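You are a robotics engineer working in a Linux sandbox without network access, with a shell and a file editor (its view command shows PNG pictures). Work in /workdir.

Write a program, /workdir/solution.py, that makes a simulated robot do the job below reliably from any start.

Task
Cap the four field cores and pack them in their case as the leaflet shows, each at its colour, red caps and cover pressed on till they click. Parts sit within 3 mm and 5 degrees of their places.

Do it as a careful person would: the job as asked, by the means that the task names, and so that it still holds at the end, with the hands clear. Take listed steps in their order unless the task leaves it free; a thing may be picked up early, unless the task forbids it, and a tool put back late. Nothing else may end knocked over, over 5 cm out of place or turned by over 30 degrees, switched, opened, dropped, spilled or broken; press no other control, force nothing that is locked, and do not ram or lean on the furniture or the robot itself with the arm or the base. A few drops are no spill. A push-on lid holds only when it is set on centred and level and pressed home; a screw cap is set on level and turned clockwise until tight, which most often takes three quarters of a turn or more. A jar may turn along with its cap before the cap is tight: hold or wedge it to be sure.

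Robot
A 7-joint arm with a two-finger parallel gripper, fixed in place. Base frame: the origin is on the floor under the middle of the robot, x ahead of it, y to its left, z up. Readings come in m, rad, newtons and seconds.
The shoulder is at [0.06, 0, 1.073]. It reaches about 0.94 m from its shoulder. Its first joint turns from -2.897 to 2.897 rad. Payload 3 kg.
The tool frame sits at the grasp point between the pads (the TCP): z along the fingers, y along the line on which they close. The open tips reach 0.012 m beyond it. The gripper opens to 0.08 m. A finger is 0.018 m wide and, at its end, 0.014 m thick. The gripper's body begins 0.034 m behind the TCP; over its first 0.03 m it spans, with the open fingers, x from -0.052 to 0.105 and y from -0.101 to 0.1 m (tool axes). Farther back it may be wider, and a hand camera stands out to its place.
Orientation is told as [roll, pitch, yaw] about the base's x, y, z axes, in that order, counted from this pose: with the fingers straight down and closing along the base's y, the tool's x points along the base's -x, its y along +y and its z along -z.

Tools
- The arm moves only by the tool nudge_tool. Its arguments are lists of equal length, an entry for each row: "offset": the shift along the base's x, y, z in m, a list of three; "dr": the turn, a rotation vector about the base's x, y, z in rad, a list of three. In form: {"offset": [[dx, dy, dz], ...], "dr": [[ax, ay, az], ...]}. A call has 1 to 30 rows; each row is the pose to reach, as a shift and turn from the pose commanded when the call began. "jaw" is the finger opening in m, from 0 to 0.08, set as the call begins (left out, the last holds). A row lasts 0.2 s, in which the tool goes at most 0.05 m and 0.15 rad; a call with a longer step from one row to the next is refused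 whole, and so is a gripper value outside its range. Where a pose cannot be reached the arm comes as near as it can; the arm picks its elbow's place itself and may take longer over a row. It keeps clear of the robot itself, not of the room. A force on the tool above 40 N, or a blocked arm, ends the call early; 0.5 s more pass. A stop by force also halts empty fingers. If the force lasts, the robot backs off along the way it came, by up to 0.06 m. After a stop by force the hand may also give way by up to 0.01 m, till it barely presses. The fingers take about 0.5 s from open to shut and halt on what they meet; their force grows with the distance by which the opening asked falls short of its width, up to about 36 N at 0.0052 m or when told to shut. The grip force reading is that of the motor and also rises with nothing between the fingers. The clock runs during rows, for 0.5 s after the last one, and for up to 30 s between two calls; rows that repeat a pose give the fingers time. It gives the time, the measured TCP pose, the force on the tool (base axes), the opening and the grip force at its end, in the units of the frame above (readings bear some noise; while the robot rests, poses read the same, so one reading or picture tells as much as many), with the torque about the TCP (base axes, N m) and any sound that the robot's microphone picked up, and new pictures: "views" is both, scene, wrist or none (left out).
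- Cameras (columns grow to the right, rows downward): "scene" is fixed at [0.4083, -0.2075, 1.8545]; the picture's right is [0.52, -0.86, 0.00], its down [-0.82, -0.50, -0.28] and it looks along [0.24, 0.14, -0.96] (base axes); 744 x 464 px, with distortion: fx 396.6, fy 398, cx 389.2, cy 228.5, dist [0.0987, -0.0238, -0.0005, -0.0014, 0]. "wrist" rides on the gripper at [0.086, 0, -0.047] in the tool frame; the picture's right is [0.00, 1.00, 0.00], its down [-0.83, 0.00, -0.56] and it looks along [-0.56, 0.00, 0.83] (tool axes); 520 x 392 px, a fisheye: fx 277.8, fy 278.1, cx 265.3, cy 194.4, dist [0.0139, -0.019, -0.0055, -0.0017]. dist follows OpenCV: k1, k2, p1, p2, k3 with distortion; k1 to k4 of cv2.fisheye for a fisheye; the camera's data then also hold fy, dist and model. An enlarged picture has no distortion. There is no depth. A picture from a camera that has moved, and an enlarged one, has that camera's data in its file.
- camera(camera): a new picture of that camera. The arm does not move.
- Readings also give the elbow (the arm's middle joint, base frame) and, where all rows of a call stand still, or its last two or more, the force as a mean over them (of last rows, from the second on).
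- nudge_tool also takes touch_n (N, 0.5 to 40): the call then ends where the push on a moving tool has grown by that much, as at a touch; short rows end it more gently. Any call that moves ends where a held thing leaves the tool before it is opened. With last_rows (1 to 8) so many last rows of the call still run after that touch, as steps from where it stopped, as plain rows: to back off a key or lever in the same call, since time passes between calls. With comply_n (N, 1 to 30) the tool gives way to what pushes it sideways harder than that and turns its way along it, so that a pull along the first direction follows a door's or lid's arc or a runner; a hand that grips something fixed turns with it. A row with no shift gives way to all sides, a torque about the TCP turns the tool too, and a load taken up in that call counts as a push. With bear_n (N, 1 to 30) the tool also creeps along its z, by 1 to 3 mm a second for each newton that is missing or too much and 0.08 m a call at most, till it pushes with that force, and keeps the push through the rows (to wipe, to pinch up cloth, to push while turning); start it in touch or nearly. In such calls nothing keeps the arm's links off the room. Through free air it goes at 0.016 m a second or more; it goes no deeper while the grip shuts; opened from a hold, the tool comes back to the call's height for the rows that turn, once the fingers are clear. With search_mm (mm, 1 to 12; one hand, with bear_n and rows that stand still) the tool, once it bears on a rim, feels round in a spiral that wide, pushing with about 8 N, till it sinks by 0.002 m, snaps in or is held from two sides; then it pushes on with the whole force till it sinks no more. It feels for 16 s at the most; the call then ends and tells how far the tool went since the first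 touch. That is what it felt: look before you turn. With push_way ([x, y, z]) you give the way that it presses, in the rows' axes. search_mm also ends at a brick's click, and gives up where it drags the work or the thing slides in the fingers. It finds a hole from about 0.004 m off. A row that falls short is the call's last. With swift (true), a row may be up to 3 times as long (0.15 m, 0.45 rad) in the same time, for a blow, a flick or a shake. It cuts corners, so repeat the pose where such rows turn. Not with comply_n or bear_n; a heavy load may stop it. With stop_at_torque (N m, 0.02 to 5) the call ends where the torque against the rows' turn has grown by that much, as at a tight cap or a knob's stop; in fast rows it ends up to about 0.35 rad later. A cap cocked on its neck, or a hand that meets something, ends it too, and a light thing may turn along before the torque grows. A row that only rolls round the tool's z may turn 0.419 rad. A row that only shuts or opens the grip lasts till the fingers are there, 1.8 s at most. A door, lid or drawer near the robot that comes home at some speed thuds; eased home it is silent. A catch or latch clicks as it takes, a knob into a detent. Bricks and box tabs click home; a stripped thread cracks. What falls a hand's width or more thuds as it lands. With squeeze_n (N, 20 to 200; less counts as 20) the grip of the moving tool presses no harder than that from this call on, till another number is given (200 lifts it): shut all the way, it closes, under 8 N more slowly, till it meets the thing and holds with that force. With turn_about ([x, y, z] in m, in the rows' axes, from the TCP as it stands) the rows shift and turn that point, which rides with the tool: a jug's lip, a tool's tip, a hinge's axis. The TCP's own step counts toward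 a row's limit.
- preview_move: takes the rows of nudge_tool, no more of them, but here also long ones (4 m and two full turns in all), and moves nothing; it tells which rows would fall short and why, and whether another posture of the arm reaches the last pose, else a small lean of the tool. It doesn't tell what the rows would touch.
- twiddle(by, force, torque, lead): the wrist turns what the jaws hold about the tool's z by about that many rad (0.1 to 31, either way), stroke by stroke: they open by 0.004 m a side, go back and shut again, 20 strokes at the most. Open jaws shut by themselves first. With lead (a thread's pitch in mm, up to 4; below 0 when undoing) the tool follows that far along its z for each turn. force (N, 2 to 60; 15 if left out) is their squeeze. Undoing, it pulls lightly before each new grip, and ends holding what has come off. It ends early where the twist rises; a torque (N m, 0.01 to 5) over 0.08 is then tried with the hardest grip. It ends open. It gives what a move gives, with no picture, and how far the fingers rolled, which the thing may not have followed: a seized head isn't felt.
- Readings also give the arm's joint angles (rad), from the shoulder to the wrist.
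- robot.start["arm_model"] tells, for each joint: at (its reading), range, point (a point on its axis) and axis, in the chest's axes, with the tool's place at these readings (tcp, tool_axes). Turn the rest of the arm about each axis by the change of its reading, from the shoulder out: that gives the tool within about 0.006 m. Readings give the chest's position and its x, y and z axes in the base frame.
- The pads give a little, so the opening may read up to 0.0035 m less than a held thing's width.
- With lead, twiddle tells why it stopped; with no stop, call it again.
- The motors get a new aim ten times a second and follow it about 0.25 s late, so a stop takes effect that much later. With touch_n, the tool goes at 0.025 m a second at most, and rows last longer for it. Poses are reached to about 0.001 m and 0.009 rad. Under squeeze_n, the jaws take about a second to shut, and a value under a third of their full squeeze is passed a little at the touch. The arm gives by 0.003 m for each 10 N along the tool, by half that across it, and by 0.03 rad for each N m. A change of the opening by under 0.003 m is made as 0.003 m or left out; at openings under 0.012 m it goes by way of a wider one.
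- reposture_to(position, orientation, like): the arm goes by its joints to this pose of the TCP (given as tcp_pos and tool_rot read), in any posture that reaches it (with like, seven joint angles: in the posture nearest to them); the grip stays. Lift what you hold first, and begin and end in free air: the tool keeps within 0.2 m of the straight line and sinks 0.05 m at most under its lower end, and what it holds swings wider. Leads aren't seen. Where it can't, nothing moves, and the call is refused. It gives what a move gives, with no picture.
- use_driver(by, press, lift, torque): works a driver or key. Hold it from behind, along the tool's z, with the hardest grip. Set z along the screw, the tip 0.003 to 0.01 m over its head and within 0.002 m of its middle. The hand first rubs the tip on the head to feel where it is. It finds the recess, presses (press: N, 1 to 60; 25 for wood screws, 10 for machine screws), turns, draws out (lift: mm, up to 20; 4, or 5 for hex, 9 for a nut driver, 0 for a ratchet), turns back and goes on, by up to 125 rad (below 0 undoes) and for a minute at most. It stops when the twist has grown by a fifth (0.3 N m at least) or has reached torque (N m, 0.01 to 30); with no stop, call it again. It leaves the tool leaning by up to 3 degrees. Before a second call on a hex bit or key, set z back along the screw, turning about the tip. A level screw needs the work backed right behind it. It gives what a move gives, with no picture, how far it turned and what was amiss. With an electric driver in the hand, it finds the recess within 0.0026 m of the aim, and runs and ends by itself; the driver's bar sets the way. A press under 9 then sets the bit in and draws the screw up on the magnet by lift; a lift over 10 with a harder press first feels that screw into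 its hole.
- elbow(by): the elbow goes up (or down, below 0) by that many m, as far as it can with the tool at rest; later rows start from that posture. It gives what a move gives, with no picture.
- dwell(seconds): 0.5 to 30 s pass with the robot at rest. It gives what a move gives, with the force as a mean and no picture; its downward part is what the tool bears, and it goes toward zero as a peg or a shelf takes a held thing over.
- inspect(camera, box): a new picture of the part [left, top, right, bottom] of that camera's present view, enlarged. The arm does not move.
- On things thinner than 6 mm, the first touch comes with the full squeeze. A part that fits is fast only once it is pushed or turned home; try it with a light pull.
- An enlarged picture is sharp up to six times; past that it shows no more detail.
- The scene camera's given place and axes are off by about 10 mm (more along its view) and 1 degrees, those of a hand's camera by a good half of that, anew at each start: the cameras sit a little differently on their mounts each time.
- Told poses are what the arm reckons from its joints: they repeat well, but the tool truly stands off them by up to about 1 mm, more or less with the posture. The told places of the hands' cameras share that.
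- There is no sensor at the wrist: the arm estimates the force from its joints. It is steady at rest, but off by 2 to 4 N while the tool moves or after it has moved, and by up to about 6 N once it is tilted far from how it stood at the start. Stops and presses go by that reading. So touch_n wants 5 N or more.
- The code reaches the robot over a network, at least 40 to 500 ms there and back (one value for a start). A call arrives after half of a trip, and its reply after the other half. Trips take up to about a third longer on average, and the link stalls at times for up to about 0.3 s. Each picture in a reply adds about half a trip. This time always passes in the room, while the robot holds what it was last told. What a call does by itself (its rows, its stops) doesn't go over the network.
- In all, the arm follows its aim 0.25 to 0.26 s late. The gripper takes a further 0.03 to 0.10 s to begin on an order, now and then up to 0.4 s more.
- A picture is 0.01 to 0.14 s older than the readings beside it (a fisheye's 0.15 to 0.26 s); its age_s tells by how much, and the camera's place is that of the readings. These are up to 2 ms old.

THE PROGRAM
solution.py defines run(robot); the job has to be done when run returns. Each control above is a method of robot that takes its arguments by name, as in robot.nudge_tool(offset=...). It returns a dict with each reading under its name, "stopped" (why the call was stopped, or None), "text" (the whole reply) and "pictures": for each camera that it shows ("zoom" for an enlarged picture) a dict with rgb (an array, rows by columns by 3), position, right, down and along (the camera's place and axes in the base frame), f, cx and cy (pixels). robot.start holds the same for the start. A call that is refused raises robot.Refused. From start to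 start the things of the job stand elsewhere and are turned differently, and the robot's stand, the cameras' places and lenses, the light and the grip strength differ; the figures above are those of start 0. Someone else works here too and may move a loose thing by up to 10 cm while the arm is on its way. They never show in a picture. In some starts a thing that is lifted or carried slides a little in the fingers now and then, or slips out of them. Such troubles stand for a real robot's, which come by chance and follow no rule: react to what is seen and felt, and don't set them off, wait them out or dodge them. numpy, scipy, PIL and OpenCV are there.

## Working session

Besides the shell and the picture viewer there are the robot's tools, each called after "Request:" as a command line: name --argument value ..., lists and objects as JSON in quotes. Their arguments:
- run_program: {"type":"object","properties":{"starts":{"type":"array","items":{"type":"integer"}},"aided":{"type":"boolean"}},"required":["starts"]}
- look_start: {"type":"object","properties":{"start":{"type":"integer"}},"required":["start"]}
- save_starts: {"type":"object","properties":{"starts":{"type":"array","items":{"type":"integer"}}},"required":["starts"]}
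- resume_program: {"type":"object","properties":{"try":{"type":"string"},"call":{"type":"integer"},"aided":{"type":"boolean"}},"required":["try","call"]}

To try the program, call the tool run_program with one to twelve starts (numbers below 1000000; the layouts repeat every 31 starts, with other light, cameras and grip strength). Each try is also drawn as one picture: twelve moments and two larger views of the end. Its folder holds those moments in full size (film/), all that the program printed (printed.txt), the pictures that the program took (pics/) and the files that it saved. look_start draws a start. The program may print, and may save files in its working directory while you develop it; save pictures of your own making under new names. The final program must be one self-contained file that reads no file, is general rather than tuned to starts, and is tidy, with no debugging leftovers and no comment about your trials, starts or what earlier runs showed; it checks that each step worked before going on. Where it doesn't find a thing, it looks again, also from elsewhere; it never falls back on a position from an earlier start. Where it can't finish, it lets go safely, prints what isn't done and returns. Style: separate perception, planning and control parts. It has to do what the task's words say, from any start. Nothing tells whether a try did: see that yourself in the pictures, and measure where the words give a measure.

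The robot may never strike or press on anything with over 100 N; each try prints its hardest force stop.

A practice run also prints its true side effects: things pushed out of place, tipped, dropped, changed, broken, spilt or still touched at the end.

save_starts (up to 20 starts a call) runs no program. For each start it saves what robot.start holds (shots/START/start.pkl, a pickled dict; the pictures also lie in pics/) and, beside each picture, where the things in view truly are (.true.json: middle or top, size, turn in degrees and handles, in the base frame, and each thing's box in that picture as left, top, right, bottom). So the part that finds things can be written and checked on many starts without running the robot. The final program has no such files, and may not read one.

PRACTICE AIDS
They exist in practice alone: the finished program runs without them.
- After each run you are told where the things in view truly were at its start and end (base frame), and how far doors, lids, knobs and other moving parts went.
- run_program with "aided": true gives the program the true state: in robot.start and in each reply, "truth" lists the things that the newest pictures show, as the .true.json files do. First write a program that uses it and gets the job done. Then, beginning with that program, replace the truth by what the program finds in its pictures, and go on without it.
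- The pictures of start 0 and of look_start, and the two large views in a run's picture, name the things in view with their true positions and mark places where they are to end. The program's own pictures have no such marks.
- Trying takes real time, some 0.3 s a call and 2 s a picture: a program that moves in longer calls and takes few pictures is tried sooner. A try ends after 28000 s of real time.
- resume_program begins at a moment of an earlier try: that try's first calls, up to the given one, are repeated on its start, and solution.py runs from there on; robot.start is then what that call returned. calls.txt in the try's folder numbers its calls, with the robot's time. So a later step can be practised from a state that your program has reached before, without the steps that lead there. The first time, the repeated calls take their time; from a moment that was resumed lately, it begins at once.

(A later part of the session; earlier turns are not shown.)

Request:
run_program --starts '[0,1,3,6,8,11,18,23,26,30]' --aided true

```text
start 0: the program crashed; ended at 5 s after 3 calls; force stops 0; side effects: none; picture: runs/008_start0/film.png
truly, at the start (base frame, m): foot cap middle [0.636, 0.27, 0.748], turned 54.0 degrees; field core middle [0.493, 0.338, 0.765], turned 28.0 degrees; foot cap middle [0.591, 0.377, 0.748], turned 29.0 degrees; field core middle [0.535, -0.21, 0.765], turned -133.0 degrees; foot cap middle [0.791, 0.239, 0.748], turned -110.0 degrees; field core middle [0.498, -0.364, 0.765], turned -119.0 degrees; foot cap middle [0.876, 0.332, 0.748], turned -29.0 degrees; field core middle [0.536, 0.227, 0.765], turned 66.0 degrees; top cap middle [0.633, -0.245, 0.746], turned 30.0 degrees; top cap middle [0.647, -0.424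, 0.746], turned -52.0 degrees; top cap middle [0.813, -0.242, 0.746], turned -81.0 degrees; top cap middle [0.79, -0.386, 0.746], turned 70.0 degrees; case cover middle [0.779, 0.001, 0.786], turned -91.0 degrees; core case middle [0.649, -0.02, 0.752], turned -90.0 degrees
truly, at the end (base frame, m): foot cap middle [0.636, 0.27, 0.748], turned 54.0 degrees; field core middle [0.493, 0.338, 0.765], turned 28.0 degrees; foot cap middle [0.591, 0.377, 0.748], turned 29.0 degrees; field core middle [0.535, -0.21, 0.765], turned -133.0 degrees; foot cap middle [0.791, 0.239, 0.748], turned -110.0 degrees; field core middle [0.498, -0.364, 0.765], turned -119.0 degrees; foot cap middle [0.876, 0.332, 0.748], turned -29.0 degrees; field core middle [0.536, 0.227, 0.765], turned 66.0 degrees; top cap middle [0.633, -0.245, 0.746], turned 30.0 degrees; top cap middle [0.647, -0.424, 0.746], turned -52.0 degrees; top cap middle [0.813, -0.242, 0.746], turned -81.0 degrees; top cap middle [0.79, -0.386, 0.746], turned 70.0 degrees; case cover middle [0.779, 0.001, 0.786], turned -91.0 degrees
Traceback (most recent call last):
  File "solution.py", line 691, in run
    case=find_case(arm.look())
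  File "solution.py", line 547, in find_case
    match = sum(cv2.matchTemplate(turned[..., c] + dither, template[..., c].copy(),
  File "solution.py", line 547, in <genexpr>
    match = sum(cv2.matchTemplate(turned[..., c] + dither, template[..., c].copy(),
                ~~~~~~~~~~~~~~~~~^^^^^^^^^^^^^^^^^^^^^^^^^^^^^^^^^^^^^^^^^^^^^^^^^^
cv2.error: OpenCV(4.12.0) /io/opencv/modules/imgproc/src/templmatch.cpp:1168: error: (-215:Assertion failed) (depth == CV_8U || depth == CV_32F) && type == _templ.type() && _img.dims() <= 2 in function 'matchTemplate'

start 1: the program crashed; ended at 4 s after 3 calls; force stops 0; side effects: none; picture: runs/008_start1/film.png
truly, at the start (base frame, m): foot cap middle [0.212, 0.436, 0.748], turned -151.0 degrees; field core middle [0.093, 0.512, 0.765], turned -28.0 degrees; foot cap middle [0.158, 0.588, 0.748], turned 38.0 degrees; field core middle [0.408, 0.179, 0.765], turned -111.0 degrees; foot cap middle [0.327, 0.582, 0.748], turned -128.0 degrees; field core middle [0.509, 0.098, 0.765], turned -172.0 degrees; foot cap middle [0.276, 0.702, 0.748], turned 104.0 degrees; field core middle [0.255, 0.341, 0.765], turned -95.0 degrees; top cap middle [0.577, 0.167, 0.746], turned 53.0 degrees; top cap middle [0.791, 0.081, 0.746], turned -77.0 degrees; top cap middle [0.647, 0.217, 0.746], turned 41.0 degrees; top cap middle [0.65, 0.098, 0.746], turned 121.0 degrees; case cover middle [0.55, 0.423, 0.786], turned -43.0 degrees; core case middle [0.438, 0.339, 0.752], turned -45.0 degrees
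truly, at the end (base frame, m): foot cap middle [0.212, 0.436, 0.748], turned -151.0 degrees; field core middle [0.093, 0.512, 0.765], turned -28.0 degrees; foot cap middle [0.158, 0.588, 0.748], turned 38.0 degrees; field core middle [0.408, 0.179, 0.765], turned -111.0 degrees; foot cap middle [0.327, 0.582, 0.748], turned -128.0 degrees; field core middle [0.509, 0.098, 0.765], turned -172.0 degrees; foot cap middle [0.276, 0.702, 0.748], turned 104.0 degrees; field core middle [0.255, 0.341, 0.765], turned -95.0 degrees; top cap middle [0.577, 0.167, 0.746], turned 53.0 degrees; top cap middle [0.791, 0.081, 0.746], turned -77.0 degrees; top cap middle [0.647, 0.217, 0.746], turned 41.0 degrees; top cap middle [0.65, 0.098, 0.746], turned 121.0 degrees; case cover middle [0.55, 0.423, 0.786], turned -43.0 degrees
Traceback (most recent call last):
  File "solution.py", line 691, in run
    case=find_case(arm.look())
  File "solution.py", line 547, in find_case
    match = sum(cv2.matchTemplate(turned[..., c] + dither, template[..., c].copy(),
  File "solution.py", line 547, in <genexpr>
    match = sum(cv2.matchTemplate(turned[..., c] + dither, template[..., c].copy(),
                ~~~~~~~~~~~~~~~~~^^^^^^^^^^^^^^^^^^^^^^^^^^^^^^^^^^^^^^^^^^^^^^^^^^
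cv2.error: OpenCV(4.12.0) /io/opencv/modules/imgproc/src/templmatch.cpp:1168: error: (-215:Assertion failed) (depth == CV_8U || depth == CV_32F) && type == _templ.type() && _img.dims() <= 2 in function 'matchTemplate'

start 3: the program crashed; ended at 7 s after 3 calls; force stops 0; side effects: none; picture: runs/008_start3/film.png
truly, at the start (base frame, m): foot cap middle [0.301, 0.607, 0.748], turned 146.0 degrees; field core middle [0.141, 0.57, 0.765], turned -161.0 degrees; foot cap middle [0.095, 0.676, 0.748], turned -32.0 degrees; field core middle [0.465, 0.284, 0.765], turned 162.0 degrees; foot cap middle [0.435, 0.726, 0.748], turned 149.0 degrees; field core middle [0.609, 0.119, 0.765], turned -103.0 degrees; foot cap middle [0.275, 0.718, 0.748], turned -2.0 degrees; field core middle [0.284, 0.449, 0.765], turned -149.0 degrees; top cap middle [0.635, 0.289, 0.746], turned 47.0 degrees; top cap middle [0.729, 0.189, 0.746], turned -142.0 degrees; top cap middle [0.75, 0.318, 0.746], turned 24.0 degrees; top cap middle [0.853, 0.356, 0.746], turned 10.0 degrees; case cover middle [0.606, 0.516, 0.786], turned -42.0 degrees
truly, at the end (base frame, m): foot cap middle [0.301, 0.607, 0.748], turned 146.0 degrees; field core middle [0.141, 0.57, 0.765], turned -161.0 degrees; foot cap middle [0.095, 0.676, 0.748], turned -32.0 degrees; field core middle [0.465, 0.284, 0.765], turned 162.0 degrees; foot cap middle [0.435, 0.726, 0.748], turned 149.0 degrees; field core middle [0.609, 0.119, 0.765], turned -103.0 degrees; foot cap middle [0.275, 0.718, 0.748], turned -2.0 degrees; field core middle [0.284, 0.449, 0.765], turned -149.0 degrees; top cap middle [0.635, 0.289, 0.746], turned 47.0 degrees; top cap middle [0.729, 0.189, 0.746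], turned -142.0 degrees; top cap middle [0.75, 0.318, 0.746], turned 24.0 degrees; top cap middle [0.853, 0.356, 0.746], turned 10.0 degrees; case cover middle [0.606, 0.516, 0.786], turned -42.0 degrees
Traceback (most recent call last):
  File "solution.py", line 691, in run
    case=find_case(arm.look())
  File "solution.py", line 547, in find_case
    match = sum(cv2.matchTemplate(turned[..., c] + dither, template[..., c].copy(),
  File "solution.py", line 547, in <genexpr>
    match = sum(cv2.matchTemplate(turned[..., c] + dither, template[..., c].copy(),
                ~~~~~~~~~~~~~~~~~^^^^^^^^^^^^^^^^^^^^^^^^^^^^^^^^^^^^^^^^^^^^^^^^^^
cv2.error: OpenCV(4.12.0) /io/opencv/modules/imgproc/src/templmatch.cpp:1168: error: (-215:Assertion failed) (depth == CV_8U || depth == CV_32F) && type == _templ.type() && _img.dims() <= 2 in function 'matchTemplate'

start 6: the program crashed; ended at 5 s after 3 calls; force stops 0; side effects: none; picture: runs/008_start6/film.png
truly, at the start (base frame, m): foot cap middle [0.279, 0.664, 0.748], turned -30.0 degrees; field core middle [0.112, 0.651, 0.765], turned 43.0 degrees; foot cap middle [0.198, 0.705, 0.748], turned 44.0 degrees; field core middle [0.537, 0.214, 0.765], turned -18.0 degrees; foot cap middle [0.433, 0.712, 0.748], turned -4.0 degrees; field core middle [0.639, 0.143, 0.765], turned 139.0 degrees; foot cap middle [0.26, 0.8, 0.748], turned 40.0 degrees; field core middle [0.198, 0.561, 0.765], turned 44.0 degrees; top cap middle [0.622, 0.264, 0.746], turned 52.0 degrees; top cap middle [0.735, 0.081, 0.746], turned 142.0 degrees; top cap middle [0.732, 0.28, 0.746], turned -177.0 degrees; top cap middle [0.878, 0.318, 0.746], turned -139.0 degrees; case cover middle [0.597, 0.525, 0.786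], turned -50.0 degrees; core case middle [0.473, 0.445, 0.752], turned -45.0 degrees
truly, at the end (base frame, m): foot cap middle [0.279, 0.664, 0.748], turned -30.0 degrees; field core middle [0.112, 0.651, 0.765], turned 43.0 degrees; foot cap middle [0.198, 0.705, 0.748], turned 44.0 degrees; field core middle [0.537, 0.214, 0.765], turned -18.0 degrees; foot cap middle [0.433, 0.712, 0.748], turned -4.0 degrees; field core middle [0.639, 0.143, 0.765], turned 139.0 degrees; foot cap middle [0.26, 0.8, 0.748], turned 40.0 degrees; field core middle [0.198, 0.561, 0.765], turned 44.0 degrees; top cap middle [0.622, 0.264, 0.746], turned 52.0 degrees; top cap middle [0.735, 0.081, 0.746], turned 142.0 degrees; top cap middle [0.732, 0.28, 0.746], turned -177.0 degrees; top cap middle [0.878, 0.318, 0.746], turned -139.0 degrees; case cover middle [0.597, 0.525, 0.786], turned -50.0 degrees; core case middle [0.473, 0.445, 0.752], turned -45.0 degrees
Traceback (most recent call last):
  File "solution.py", line 691, in run
    case=find_case(arm.look())
  File "solution.py", line 547, in find_case
    match = sum(cv2.matchTemplate(turned[..., c] + dither, template[..., c].copy(),
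  File "solution.py", line 547, in <genexpr>
    match = sum(cv2.matchTemplate(turned[..., c] + dither, template[..., c].copy(),
                ~~~~~~~~~~~~~~~~~^^^^^^^^^^^^^^^^^^^^^^^^^^^^^^^^^^^^^^^^^^^^^^^^^^
cv2.error: OpenCV(4.12.0) /io/opencv/modules/imgproc/src/templmatch.cpp:1168: error: (-215:Assertion failed) (depth == CV_8U || depth == CV_32F) && type == _templ.type() && _img.dims() <= 2 in function 'matchTemplate'

start 8: the program crashed; ended at 6 s after 3 calls; force stops 0; side effects: none; picture: runs/008_start8/film.png
truly, at the start (base frame, m): foot cap middle [0.259, 0.474, 0.748], turned -52.0 degrees; field core middle [0.071, 0.557, 0.765], turned 20.0 degrees; foot cap middle [0.178, 0.582, 0.748], turned 169.0 degrees; field core middle [0.466, 0.155, 0.765], turned 123.0 degrees; foot cap middle [0.373, 0.668, 0.748], turned 49.0 degrees; field core middle [0.598, 0.007, 0.765], turned -94.0 degrees; foot cap middle [0.316, 0.733, 0.748], turned 129.0 degrees; field core middle [0.214, 0.38, 0.765], turned 27.0 degrees; top cap middle [0.589, 0.169, 0.746], turned 69.0 degrees; top cap middle [0.669, 0.105, 0.746], turned 46.0 degrees; top cap middle [0.726, 0.281, 0.746], turned 46.0 degrees; top cap middle [0.78, 0.201, 0.746], turned 131.0 degrees; case cover middle [0.501, 0.477, 0.786], turned -47.0 degrees; core case middle [0.438, 0.339, 0.752], turned -45.0 degrees; leaflet middle [0.743, 0.533, 0.873], turned -36.0 degrees
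truly, at the end (base frame, m): foot cap middle [0.259, 0.474, 0.748], turned -52.0 degrees; field core middle [0.071, 0.557, 0.765], turned 20.0 degrees; foot cap middle [0.178, 0.582, 0.748], turned 169.0 degrees; field core middle [0.466, 0.155, 0.765], turned 123.0 degrees; foot cap middle [0.373, 0.668, 0.748], turned 49.0 degrees; field core middle [0.598, 0.007, 0.765], turned -94.0 degrees; foot cap middle [0.316, 0.733, 0.748], turned 129.0 degrees; field core middle [0.214, 0.38, 0.765], turned 27.0 degrees; top cap middle [0.589, 0.169, 0.746], turned 69.0 degrees; top cap middle [0.669, 0.105, 0.746], turned 46.0 degrees; top cap middle [0.726, 0.281, 0.746], turned 46.0 degrees; top cap middle [0.78, 0.201, 0.746], turned 131.0 degrees; case cover middle [0.501, 0.477, 0.786], turned -47.0 degrees; core case middle [0.438, 0.339, 0.752], turned -45.0 degrees
Traceback (most recent call last):
  File "solution.py", line 691, in run
    case=find_case(arm.look())
  File "solution.py", line 547, in find_case
    match = sum(cv2.matchTemplate(turned[..., c] + dither, template[..., c].copy(),
  File "solution.py", line 547, in <genexpr>
    match = sum(cv2.matchTemplate(turned[..., c] + dither, template[..., c].copy(),
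                ~~~~~~~~~~~~~~~~~^^^^^^^^^^^^^^^^^^^^^^^^^^^^^^^^^^^^^^^^^^^^^^^^^^
cv2.error: OpenCV(4.12.0) /io/opencv/modules/imgproc/src/templmatch.cpp:1168: error: (-215:Assertion failed) (depth == CV_8U || depth == CV_32F) && type == _templ.type() && _img.dims() <= 2 in function 'matchTemplate'

start 11: the program crashed; ended at 7 s after 3 calls; force stops 0; side effects: none; picture: runs/008_start11/film.png
truly, at the start (base frame, m): foot cap middle [0.407, 0.499, 0.748], turned -43.0 degrees; field core middle [0.222, 0.455, 0.765], turned 84.0 degrees; foot cap middle [0.292, 0.611, 0.748], turned -70.0 degrees; field core middle [0.605, 0.113, 0.765], turned -39.0 degrees; foot cap middle [0.526, 0.609, 0.748], turned 110.0 degrees; field core middle [0.687, 0.022, 0.765], turned -51.0 degrees; foot cap middle [0.45, 0.68, 0.748], turned -35.0 degrees; field core middle [0.411, 0.318, 0.765], turned -26.0 degrees; top cap middle [0.719, 0.149, 0.746], turned 171.0 degrees; top cap middle [0.837, 0.042, 0.746], turned -163.0 degrees; top cap middle [0.83, 0.211, 0.746], turned 55.0 degrees; top cap middle [0.925, 0.144, 0.746], turned -46.0 degrees; case cover middle [0.668, 0.441, 0.786], turned -45.0 degrees
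truly, at the end (base frame, m): foot cap middle [0.407, 0.499, 0.748], turned -43.0 degrees; field core middle [0.222, 0.455, 0.765], turned 84.0 degrees; foot cap middle [0.292, 0.611, 0.748], turned -70.0 degrees; field core middle [0.605, 0.113, 0.765], turned -39.0 degrees; foot cap middle [0.526, 0.609, 0.748], turned 110.0 degrees; field core middle [0.687, 0.022, 0.765], turned -51.0 degrees; foot cap middle [0.45, 0.68, 0.748], turned -35.0 degrees; field core middle [0.411, 0.318, 0.765], turned -26.0 degrees; top cap middle [0.719, 0.149, 0.746], turned 171.0 degrees; top cap middle [0.837, 0.042, 0.746], turned -163.0 degrees; top cap middle [0.83, 0.211, 0.746], turned 55.0 degrees; top cap middle [0.925, 0.144, 0.746], turned -46.0 degrees; case cover middle [0.668, 0.441, 0.786], turned -45.0 degrees
Traceback (most recent call last):
  File "solution.py", line 691, in run
    case=find_case(arm.look())
  File "solution.py", line 547, in find_case
    match = sum(cv2.matchTemplate(turned[..., c] + dither, template[..., c].copy(),
  File "solution.py", line 547, in <genexpr>
    match = sum(cv2.matchTemplate(turned[..., c] + dither, template[..., c].copy(),
                ~~~~~~~~~~~~~~~~~^^^^^^^^^^^^^^^^^^^^^^^^^^^^^^^^^^^^^^^^^^^^^^^^^^
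cv2.error: OpenCV(4.12.0) /io/opencv/modules/imgproc/src/templmatch.cpp:1168: error: (-215:Assertion failed) (depth == CV_8U || depth == CV_32F) && type == _templ.type() && _img.dims() <= 2 in function 'matchTemplate'

start 18: the program crashed; ended at 6 s after 3 calls; force stops 0; side effects: none; picture: runs/008_start18/film.png
truly, at the start (base frame, m): foot cap middle [0.131, 0.498, 0.748], turned 53.0 degrees; field core middle [0.001, 0.637, 0.765], turned -19.0 degrees; foot cap middle [0.154, 0.624, 0.748], turned 22.0 degrees; field core middle [0.454, 0.199, 0.765], turned 136.0 degrees; foot cap middle [0.336, 0.681, 0.748], turned 47.0 degrees; field core middle [0.481, 0.113, 0.765], turned 29.0 degrees; foot cap middle [0.311, 0.786, 0.748], turned 35.0 degrees; field core middle [0.201, 0.422, 0.765], turned 139.0 degrees; top cap middle [0.551, 0.208, 0.746], turned -141.0 degrees; top cap middle [0.585, 0.098, 0.746], turned 134.0 degrees; top cap middle [0.602, 0.308, 0.746], turned -46.0 degrees; top cap middle [0.693, 0.247, 0.746], turned -168.0 degrees; case cover middle [0.486, 0.514, 0.786], turned -46.0 degrees; core case middle [0.367, 0.409, 0.752], turned -45.0 degrees; leaflet middle [0.675, 0.611, 0.873], turned -52.0 degrees
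truly, at the end (base frame, m): foot cap middle [0.131, 0.498, 0.748], turned 53.0 degrees; field core middle [0.001, 0.637, 0.765], turned -19.0 degrees; foot cap middle [0.154, 0.624, 0.748], turned 22.0 degrees; field core middle [0.454, 0.199, 0.765], turned 136.0 degrees; foot cap middle [0.336, 0.681, 0.748], turned 47.0 degrees; field core middle [0.481, 0.113, 0.765], turned 29.0 degrees; foot cap middle [0.311, 0.786, 0.748], turned 35.0 degrees; field core middle [0.201, 0.422, 0.765], turned 139.0 degrees; top cap middle [0.551, 0.208, 0.746], turned -141.0 degrees; top cap middle [0.585, 0.098, 0.746], turned 134.0 degrees; top cap middle [0.602, 0.308, 0.746], turned -46.0 degrees; top cap middle [0.693, 0.247, 0.746], turned -168.0 degrees; case cover middle [0.486, 0.514, 0.786], turned -46.0 degrees; core case middle [0.367, 0.409, 0.752], turned -45.0 degrees
Traceback (most recent call last):
  File "solution.py", line 691, in run
    case=find_case(arm.look())
  File "solution.py", line 547, in find_case
    match = sum(cv2.matchTemplate(turned[..., c] + dither, template[..., c].copy(),
  File "solution.py", line 547, in <genexpr>
    match = sum(cv2.matchTemplate(turned[..., c] + dither, template[..., c].copy(),
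                ~~~~~~~~~~~~~~~~~^^^^^^^^^^^^^^^^^^^^^^^^^^^^^^^^^^^^^^^^^^^^^^^^^^
cv2.error: OpenCV(4.12.0) /io/opencv/modules/imgproc/src/templmatch.cpp:1168: error: (-215:Assertion failed) (depth == CV_8U || depth == CV_32F) && type == _templ.type() && _img.dims() <= 2 in function 'matchTemplate'

start 23: the program crashed; ended at 3 s after 3 calls; force stops 0; side effects: none; picture: runs/008_start23/film.png
truly, at the start (base frame, m): foot cap middle [0.378, 0.591, 0.748], turned -49.0 degrees; field core middle [0.274, 0.637, 0.765], turned -51.0 degrees; foot cap middle [0.204, 0.732, 0.748], turned -176.0 degrees; field core middle [0.578, 0.255, 0.765], turned -51.0 degrees; foot cap middle [0.435, 0.664, 0.748], turned -55.0 degrees; field core middle [0.65, 0.175, 0.765], turned -78.0 degrees; foot cap middle [0.345, 0.716, 0.748], turned -130.0 degrees; field core middle [0.3, 0.552, 0.765], turned -63.0 degrees; top cap middle [0.687, 0.268, 0.746], turned 67.0 degrees; top cap middle [0.771, 0.204, 0.746], turned 12.0 degrees; top cap middle [0.8, 0.324, 0.746], turned 36.0 degrees; top cap middle [0.92, 0.184, 0.746], turned -159.0 degrees; case cover middle [0.636, 0.547, 0.786], turned -48.0 degrees
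truly, at the end (base frame, m): foot cap middle [0.378, 0.591, 0.748], turned -49.0 degrees; field core middle [0.274, 0.637, 0.765], turned -51.0 degrees; foot cap middle [0.204, 0.732, 0.748], turned -176.0 degrees; field core middle [0.578, 0.255, 0.765], turned -51.0 degrees; foot cap middle [0.435, 0.664, 0.748], turned -55.0 degrees; field core middle [0.65, 0.175, 0.765], turned -78.0 degrees; foot cap middle [0.345, 0.716, 0.748], turned -130.0 degrees; field core middle [0.3, 0.552, 0.765], turned -63.0 degrees; top cap middle [0.687, 0.268, 0.746], turned 67.0 degrees; top cap middle [0.771, 0.204, 0.746], turned 12.0 degrees; top cap middle [0.8, 0.324, 0.746], turned 36.0 degrees; top cap middle [0.92, 0.184, 0.746], turned -159.0 degrees; case cover middle [0.636, 0.547, 0.786], turned -48.0 degrees
Traceback (most recent call last):
  File "solution.py", line 691, in run
    case=find_case(arm.look())
  File "solution.py", line 547, in find_case
    match = sum(cv2.matchTemplate(turned[..., c] + dither, template[..., c].copy(),
  File "solution.py", line 547, in <genexpr>
    match = sum(cv2.matchTemplate(turned[..., c] + dither, template[..., c].copy(),
                ~~~~~~~~~~~~~~~~~^^^^^^^^^^^^^^^^^^^^^^^^^^^^^^^^^^^^^^^^^^^^^^^^^^
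cv2.error: OpenCV(4.12.0) /io/opencv/modules/imgproc/src/templmatch.cpp:1168: error: (-215:Assertion failed) (depth == CV_8U || depth == CV_32F) && type == _templ.type() && _img.dims() <= 2 in function 'matchTemplate'

start 26: the program crashed; ended at 6 s after 3 calls; force stops 0; side effects: none; picture: runs/008_start26/film.png
truly, at the start (base frame, m): foot cap middle [0.379, 0.547, 0.748], turned -82.0 degrees; field core middle [0.25, 0.573, 0.765], turned -103.0 degrees; foot cap middle [0.326, 0.653, 0.748], turned 103.0 degrees; field core middle [0.695, 0.127, 0.765], turned -30.0 degrees; foot cap middle [0.471, 0.642, 0.748], turned 73.0 degrees; field core middle [0.794, 0.048, 0.765], turned 147.0 degrees; foot cap middle [0.519, 0.741, 0.748], turned 30.0 degrees; field core middle [0.325, 0.449, 0.765], turned 31.0 degrees; top cap middle [0.613, 0.208, 0.746], turned 26.0 degrees; top cap middle [0.736, 0.232, 0.746], turned -132.0 degrees; top cap middle [0.842, 0.34, 0.746], turned 53.0 degrees; top cap middle [0.874, 0.129, 0.746], turned 153.0 degrees; case cover middle [0.683, 0.507, 0.786], turned -47.0 degrees; core case middle [0.579, 0.409, 0.752], turned -45.0 degrees
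truly, at the end (base frame, m): foot cap middle [0.379, 0.547, 0.748], turned -82.0 degrees; field core middle [0.25, 0.573, 0.765], turned -103.0 degrees; foot cap middle [0.326, 0.653, 0.748], turned 103.0 degrees; field core middle [0.695, 0.127, 0.765], turned -30.0 degrees; foot cap middle [0.471, 0.642, 0.748], turned 73.0 degrees; field core middle [0.794, 0.048, 0.765], turned 147.0 degrees; foot cap middle [0.519, 0.741, 0.748], turned 30.0 degrees; field core middle [0.325, 0.449, 0.765], turned 31.0 degrees; top cap middle [0.613, 0.208, 0.746], turned 26.0 degrees; top cap middle [0.736, 0.232, 0.746], turned -132.0 degrees; top cap middle [0.842, 0.34, 0.746], turned 53.0 degrees; top cap middle [0.874, 0.129, 0.746], turned 153.0 degrees; case cover middle [0.683, 0.507, 0.786], turned -47.0 degrees
Traceback (most recent call last):
  File "solution.py", line 691, in run
    case=find_case(arm.look())
  File "solution.py", line 547, in find_case
    match = sum(cv2.matchTemplate(turned[..., c] + dither, template[..., c].copy(),
  File "solution.py", line 547, in <genexpr>
    match = sum(cv2.matchTemplate(turned[..., c] + dither, template[..., c].copy(),
                ~~~~~~~~~~~~~~~~~^^^^^^^^^^^^^^^^^^^^^^^^^^^^^^^^^^^^^^^^^^^^^^^^^^
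cv2.error: OpenCV(4.12.0) /io/opencv/modules/imgproc/src/templmatch.cpp:1168: error: (-215:Assertion failed) (depth == CV_8U || depth == CV_32F) && type == _templ.type() && _img.dims() <= 2 in function 'matchTemplate'

start 30: the program crashed; ended at 5 s after 3 calls; force stops 0; side effects: none; picture: runs/008_start30/film.png
truly, at the start (base frame, m): foot cap middle [0.353, 0.578, 0.748], turned -27.0 degrees; field core middle [0.188, 0.667, 0.765], turned -114.0 degrees; foot cap middle [0.305, 0.706, 0.748], turned -75.0 degrees; field core middle [0.662, 0.184, 0.765], turned -88.0 degrees; foot cap middle [0.444, 0.683, 0.748], turned -74.0 degrees; field core middle [0.804, 0.118, 0.765], turned 91.0 degrees; foot cap middle [0.411, 0.811, 0.748], turned -138.0 degrees; field core middle [0.331, 0.456, 0.765], turned 114.0 degrees; top cap middle [0.704, 0.29, 0.746], turned -40.0 degrees; top cap middle [0.769, 0.229, 0.746], turned 39.0 degrees; top cap middle [0.824, 0.373, 0.746], turned -139.0 degrees; top cap middle [0.885, 0.265, 0.746], turned 54.0 degrees; case cover middle [0.654, 0.535, 0.786], turned -51.0 degrees; core case middle [0.544, 0.445, 0.752], turned -45.0 degrees
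truly, at the end (base frame, m): foot cap middle [0.353, 0.578, 0.748], turned -27.0 degrees; field core middle [0.188, 0.667, 0.765], turned -114.0 degrees; foot cap middle [0.305, 0.706, 0.748], turned -75.0 degrees; field core middle [0.662, 0.184, 0.765], turned -88.0 degrees; foot cap middle [0.444, 0.683, 0.748], turned -74.0 degrees; field core middle [0.804, 0.118, 0.765], turned 91.0 degrees; foot cap middle [0.411, 0.811, 0.748], turned -138.0 degrees; field core middle [0.331, 0.456, 0.765], turned 114.0 degrees; top cap middle [0.704, 0.29, 0.746], turned -40.0 degrees; top cap middle [0.769, 0.229, 0.746], turned 39.0 degrees; top cap middle [0.824, 0.373, 0.746], turned -139.0 degrees; top cap middle [0.885, 0.265, 0.746], turned 54.0 degrees; case cover middle [0.654, 0.535, 0.786], turned -51.0 degrees
Traceback (most recent call last):
  File "solution.py", line 691, in run
    case=find_case(arm.look())
  File "solution.py", line 547, in find_case
    match = sum(cv2.matchTemplate(turned[..., c] + dither, template[..., c].copy(),
  File "solution.py", line 547, in <genexpr>
    match = sum(cv2.matchTemplate(turned[..., c] + dither, template[..., c].copy(),
                ~~~~~~~~~~~~~~~~~^^^^^^^^^^^^^^^^^^^^^^^^^^^^^^^^^^^^^^^^^^^^^^^^^^
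cv2.error: OpenCV(4.12.0) /io/opencv/modules/imgproc/src/templmatch.cpp:1168: error: (-215:Assertion failed) (depth == CV_8U || depth == CV_32F) && type == _templ.type() && _img.dims() <= 2 in function 'matchTemplate'
```

```bash
cd /workdir; ls runs
```

```text
003_start2
004_start19
005_start19
006_start19
007_start5
008_start0
008_start1
008_start11
008_start18
008_start23
008_start26
008_start3
008_start30
008_start6
008_start8
```

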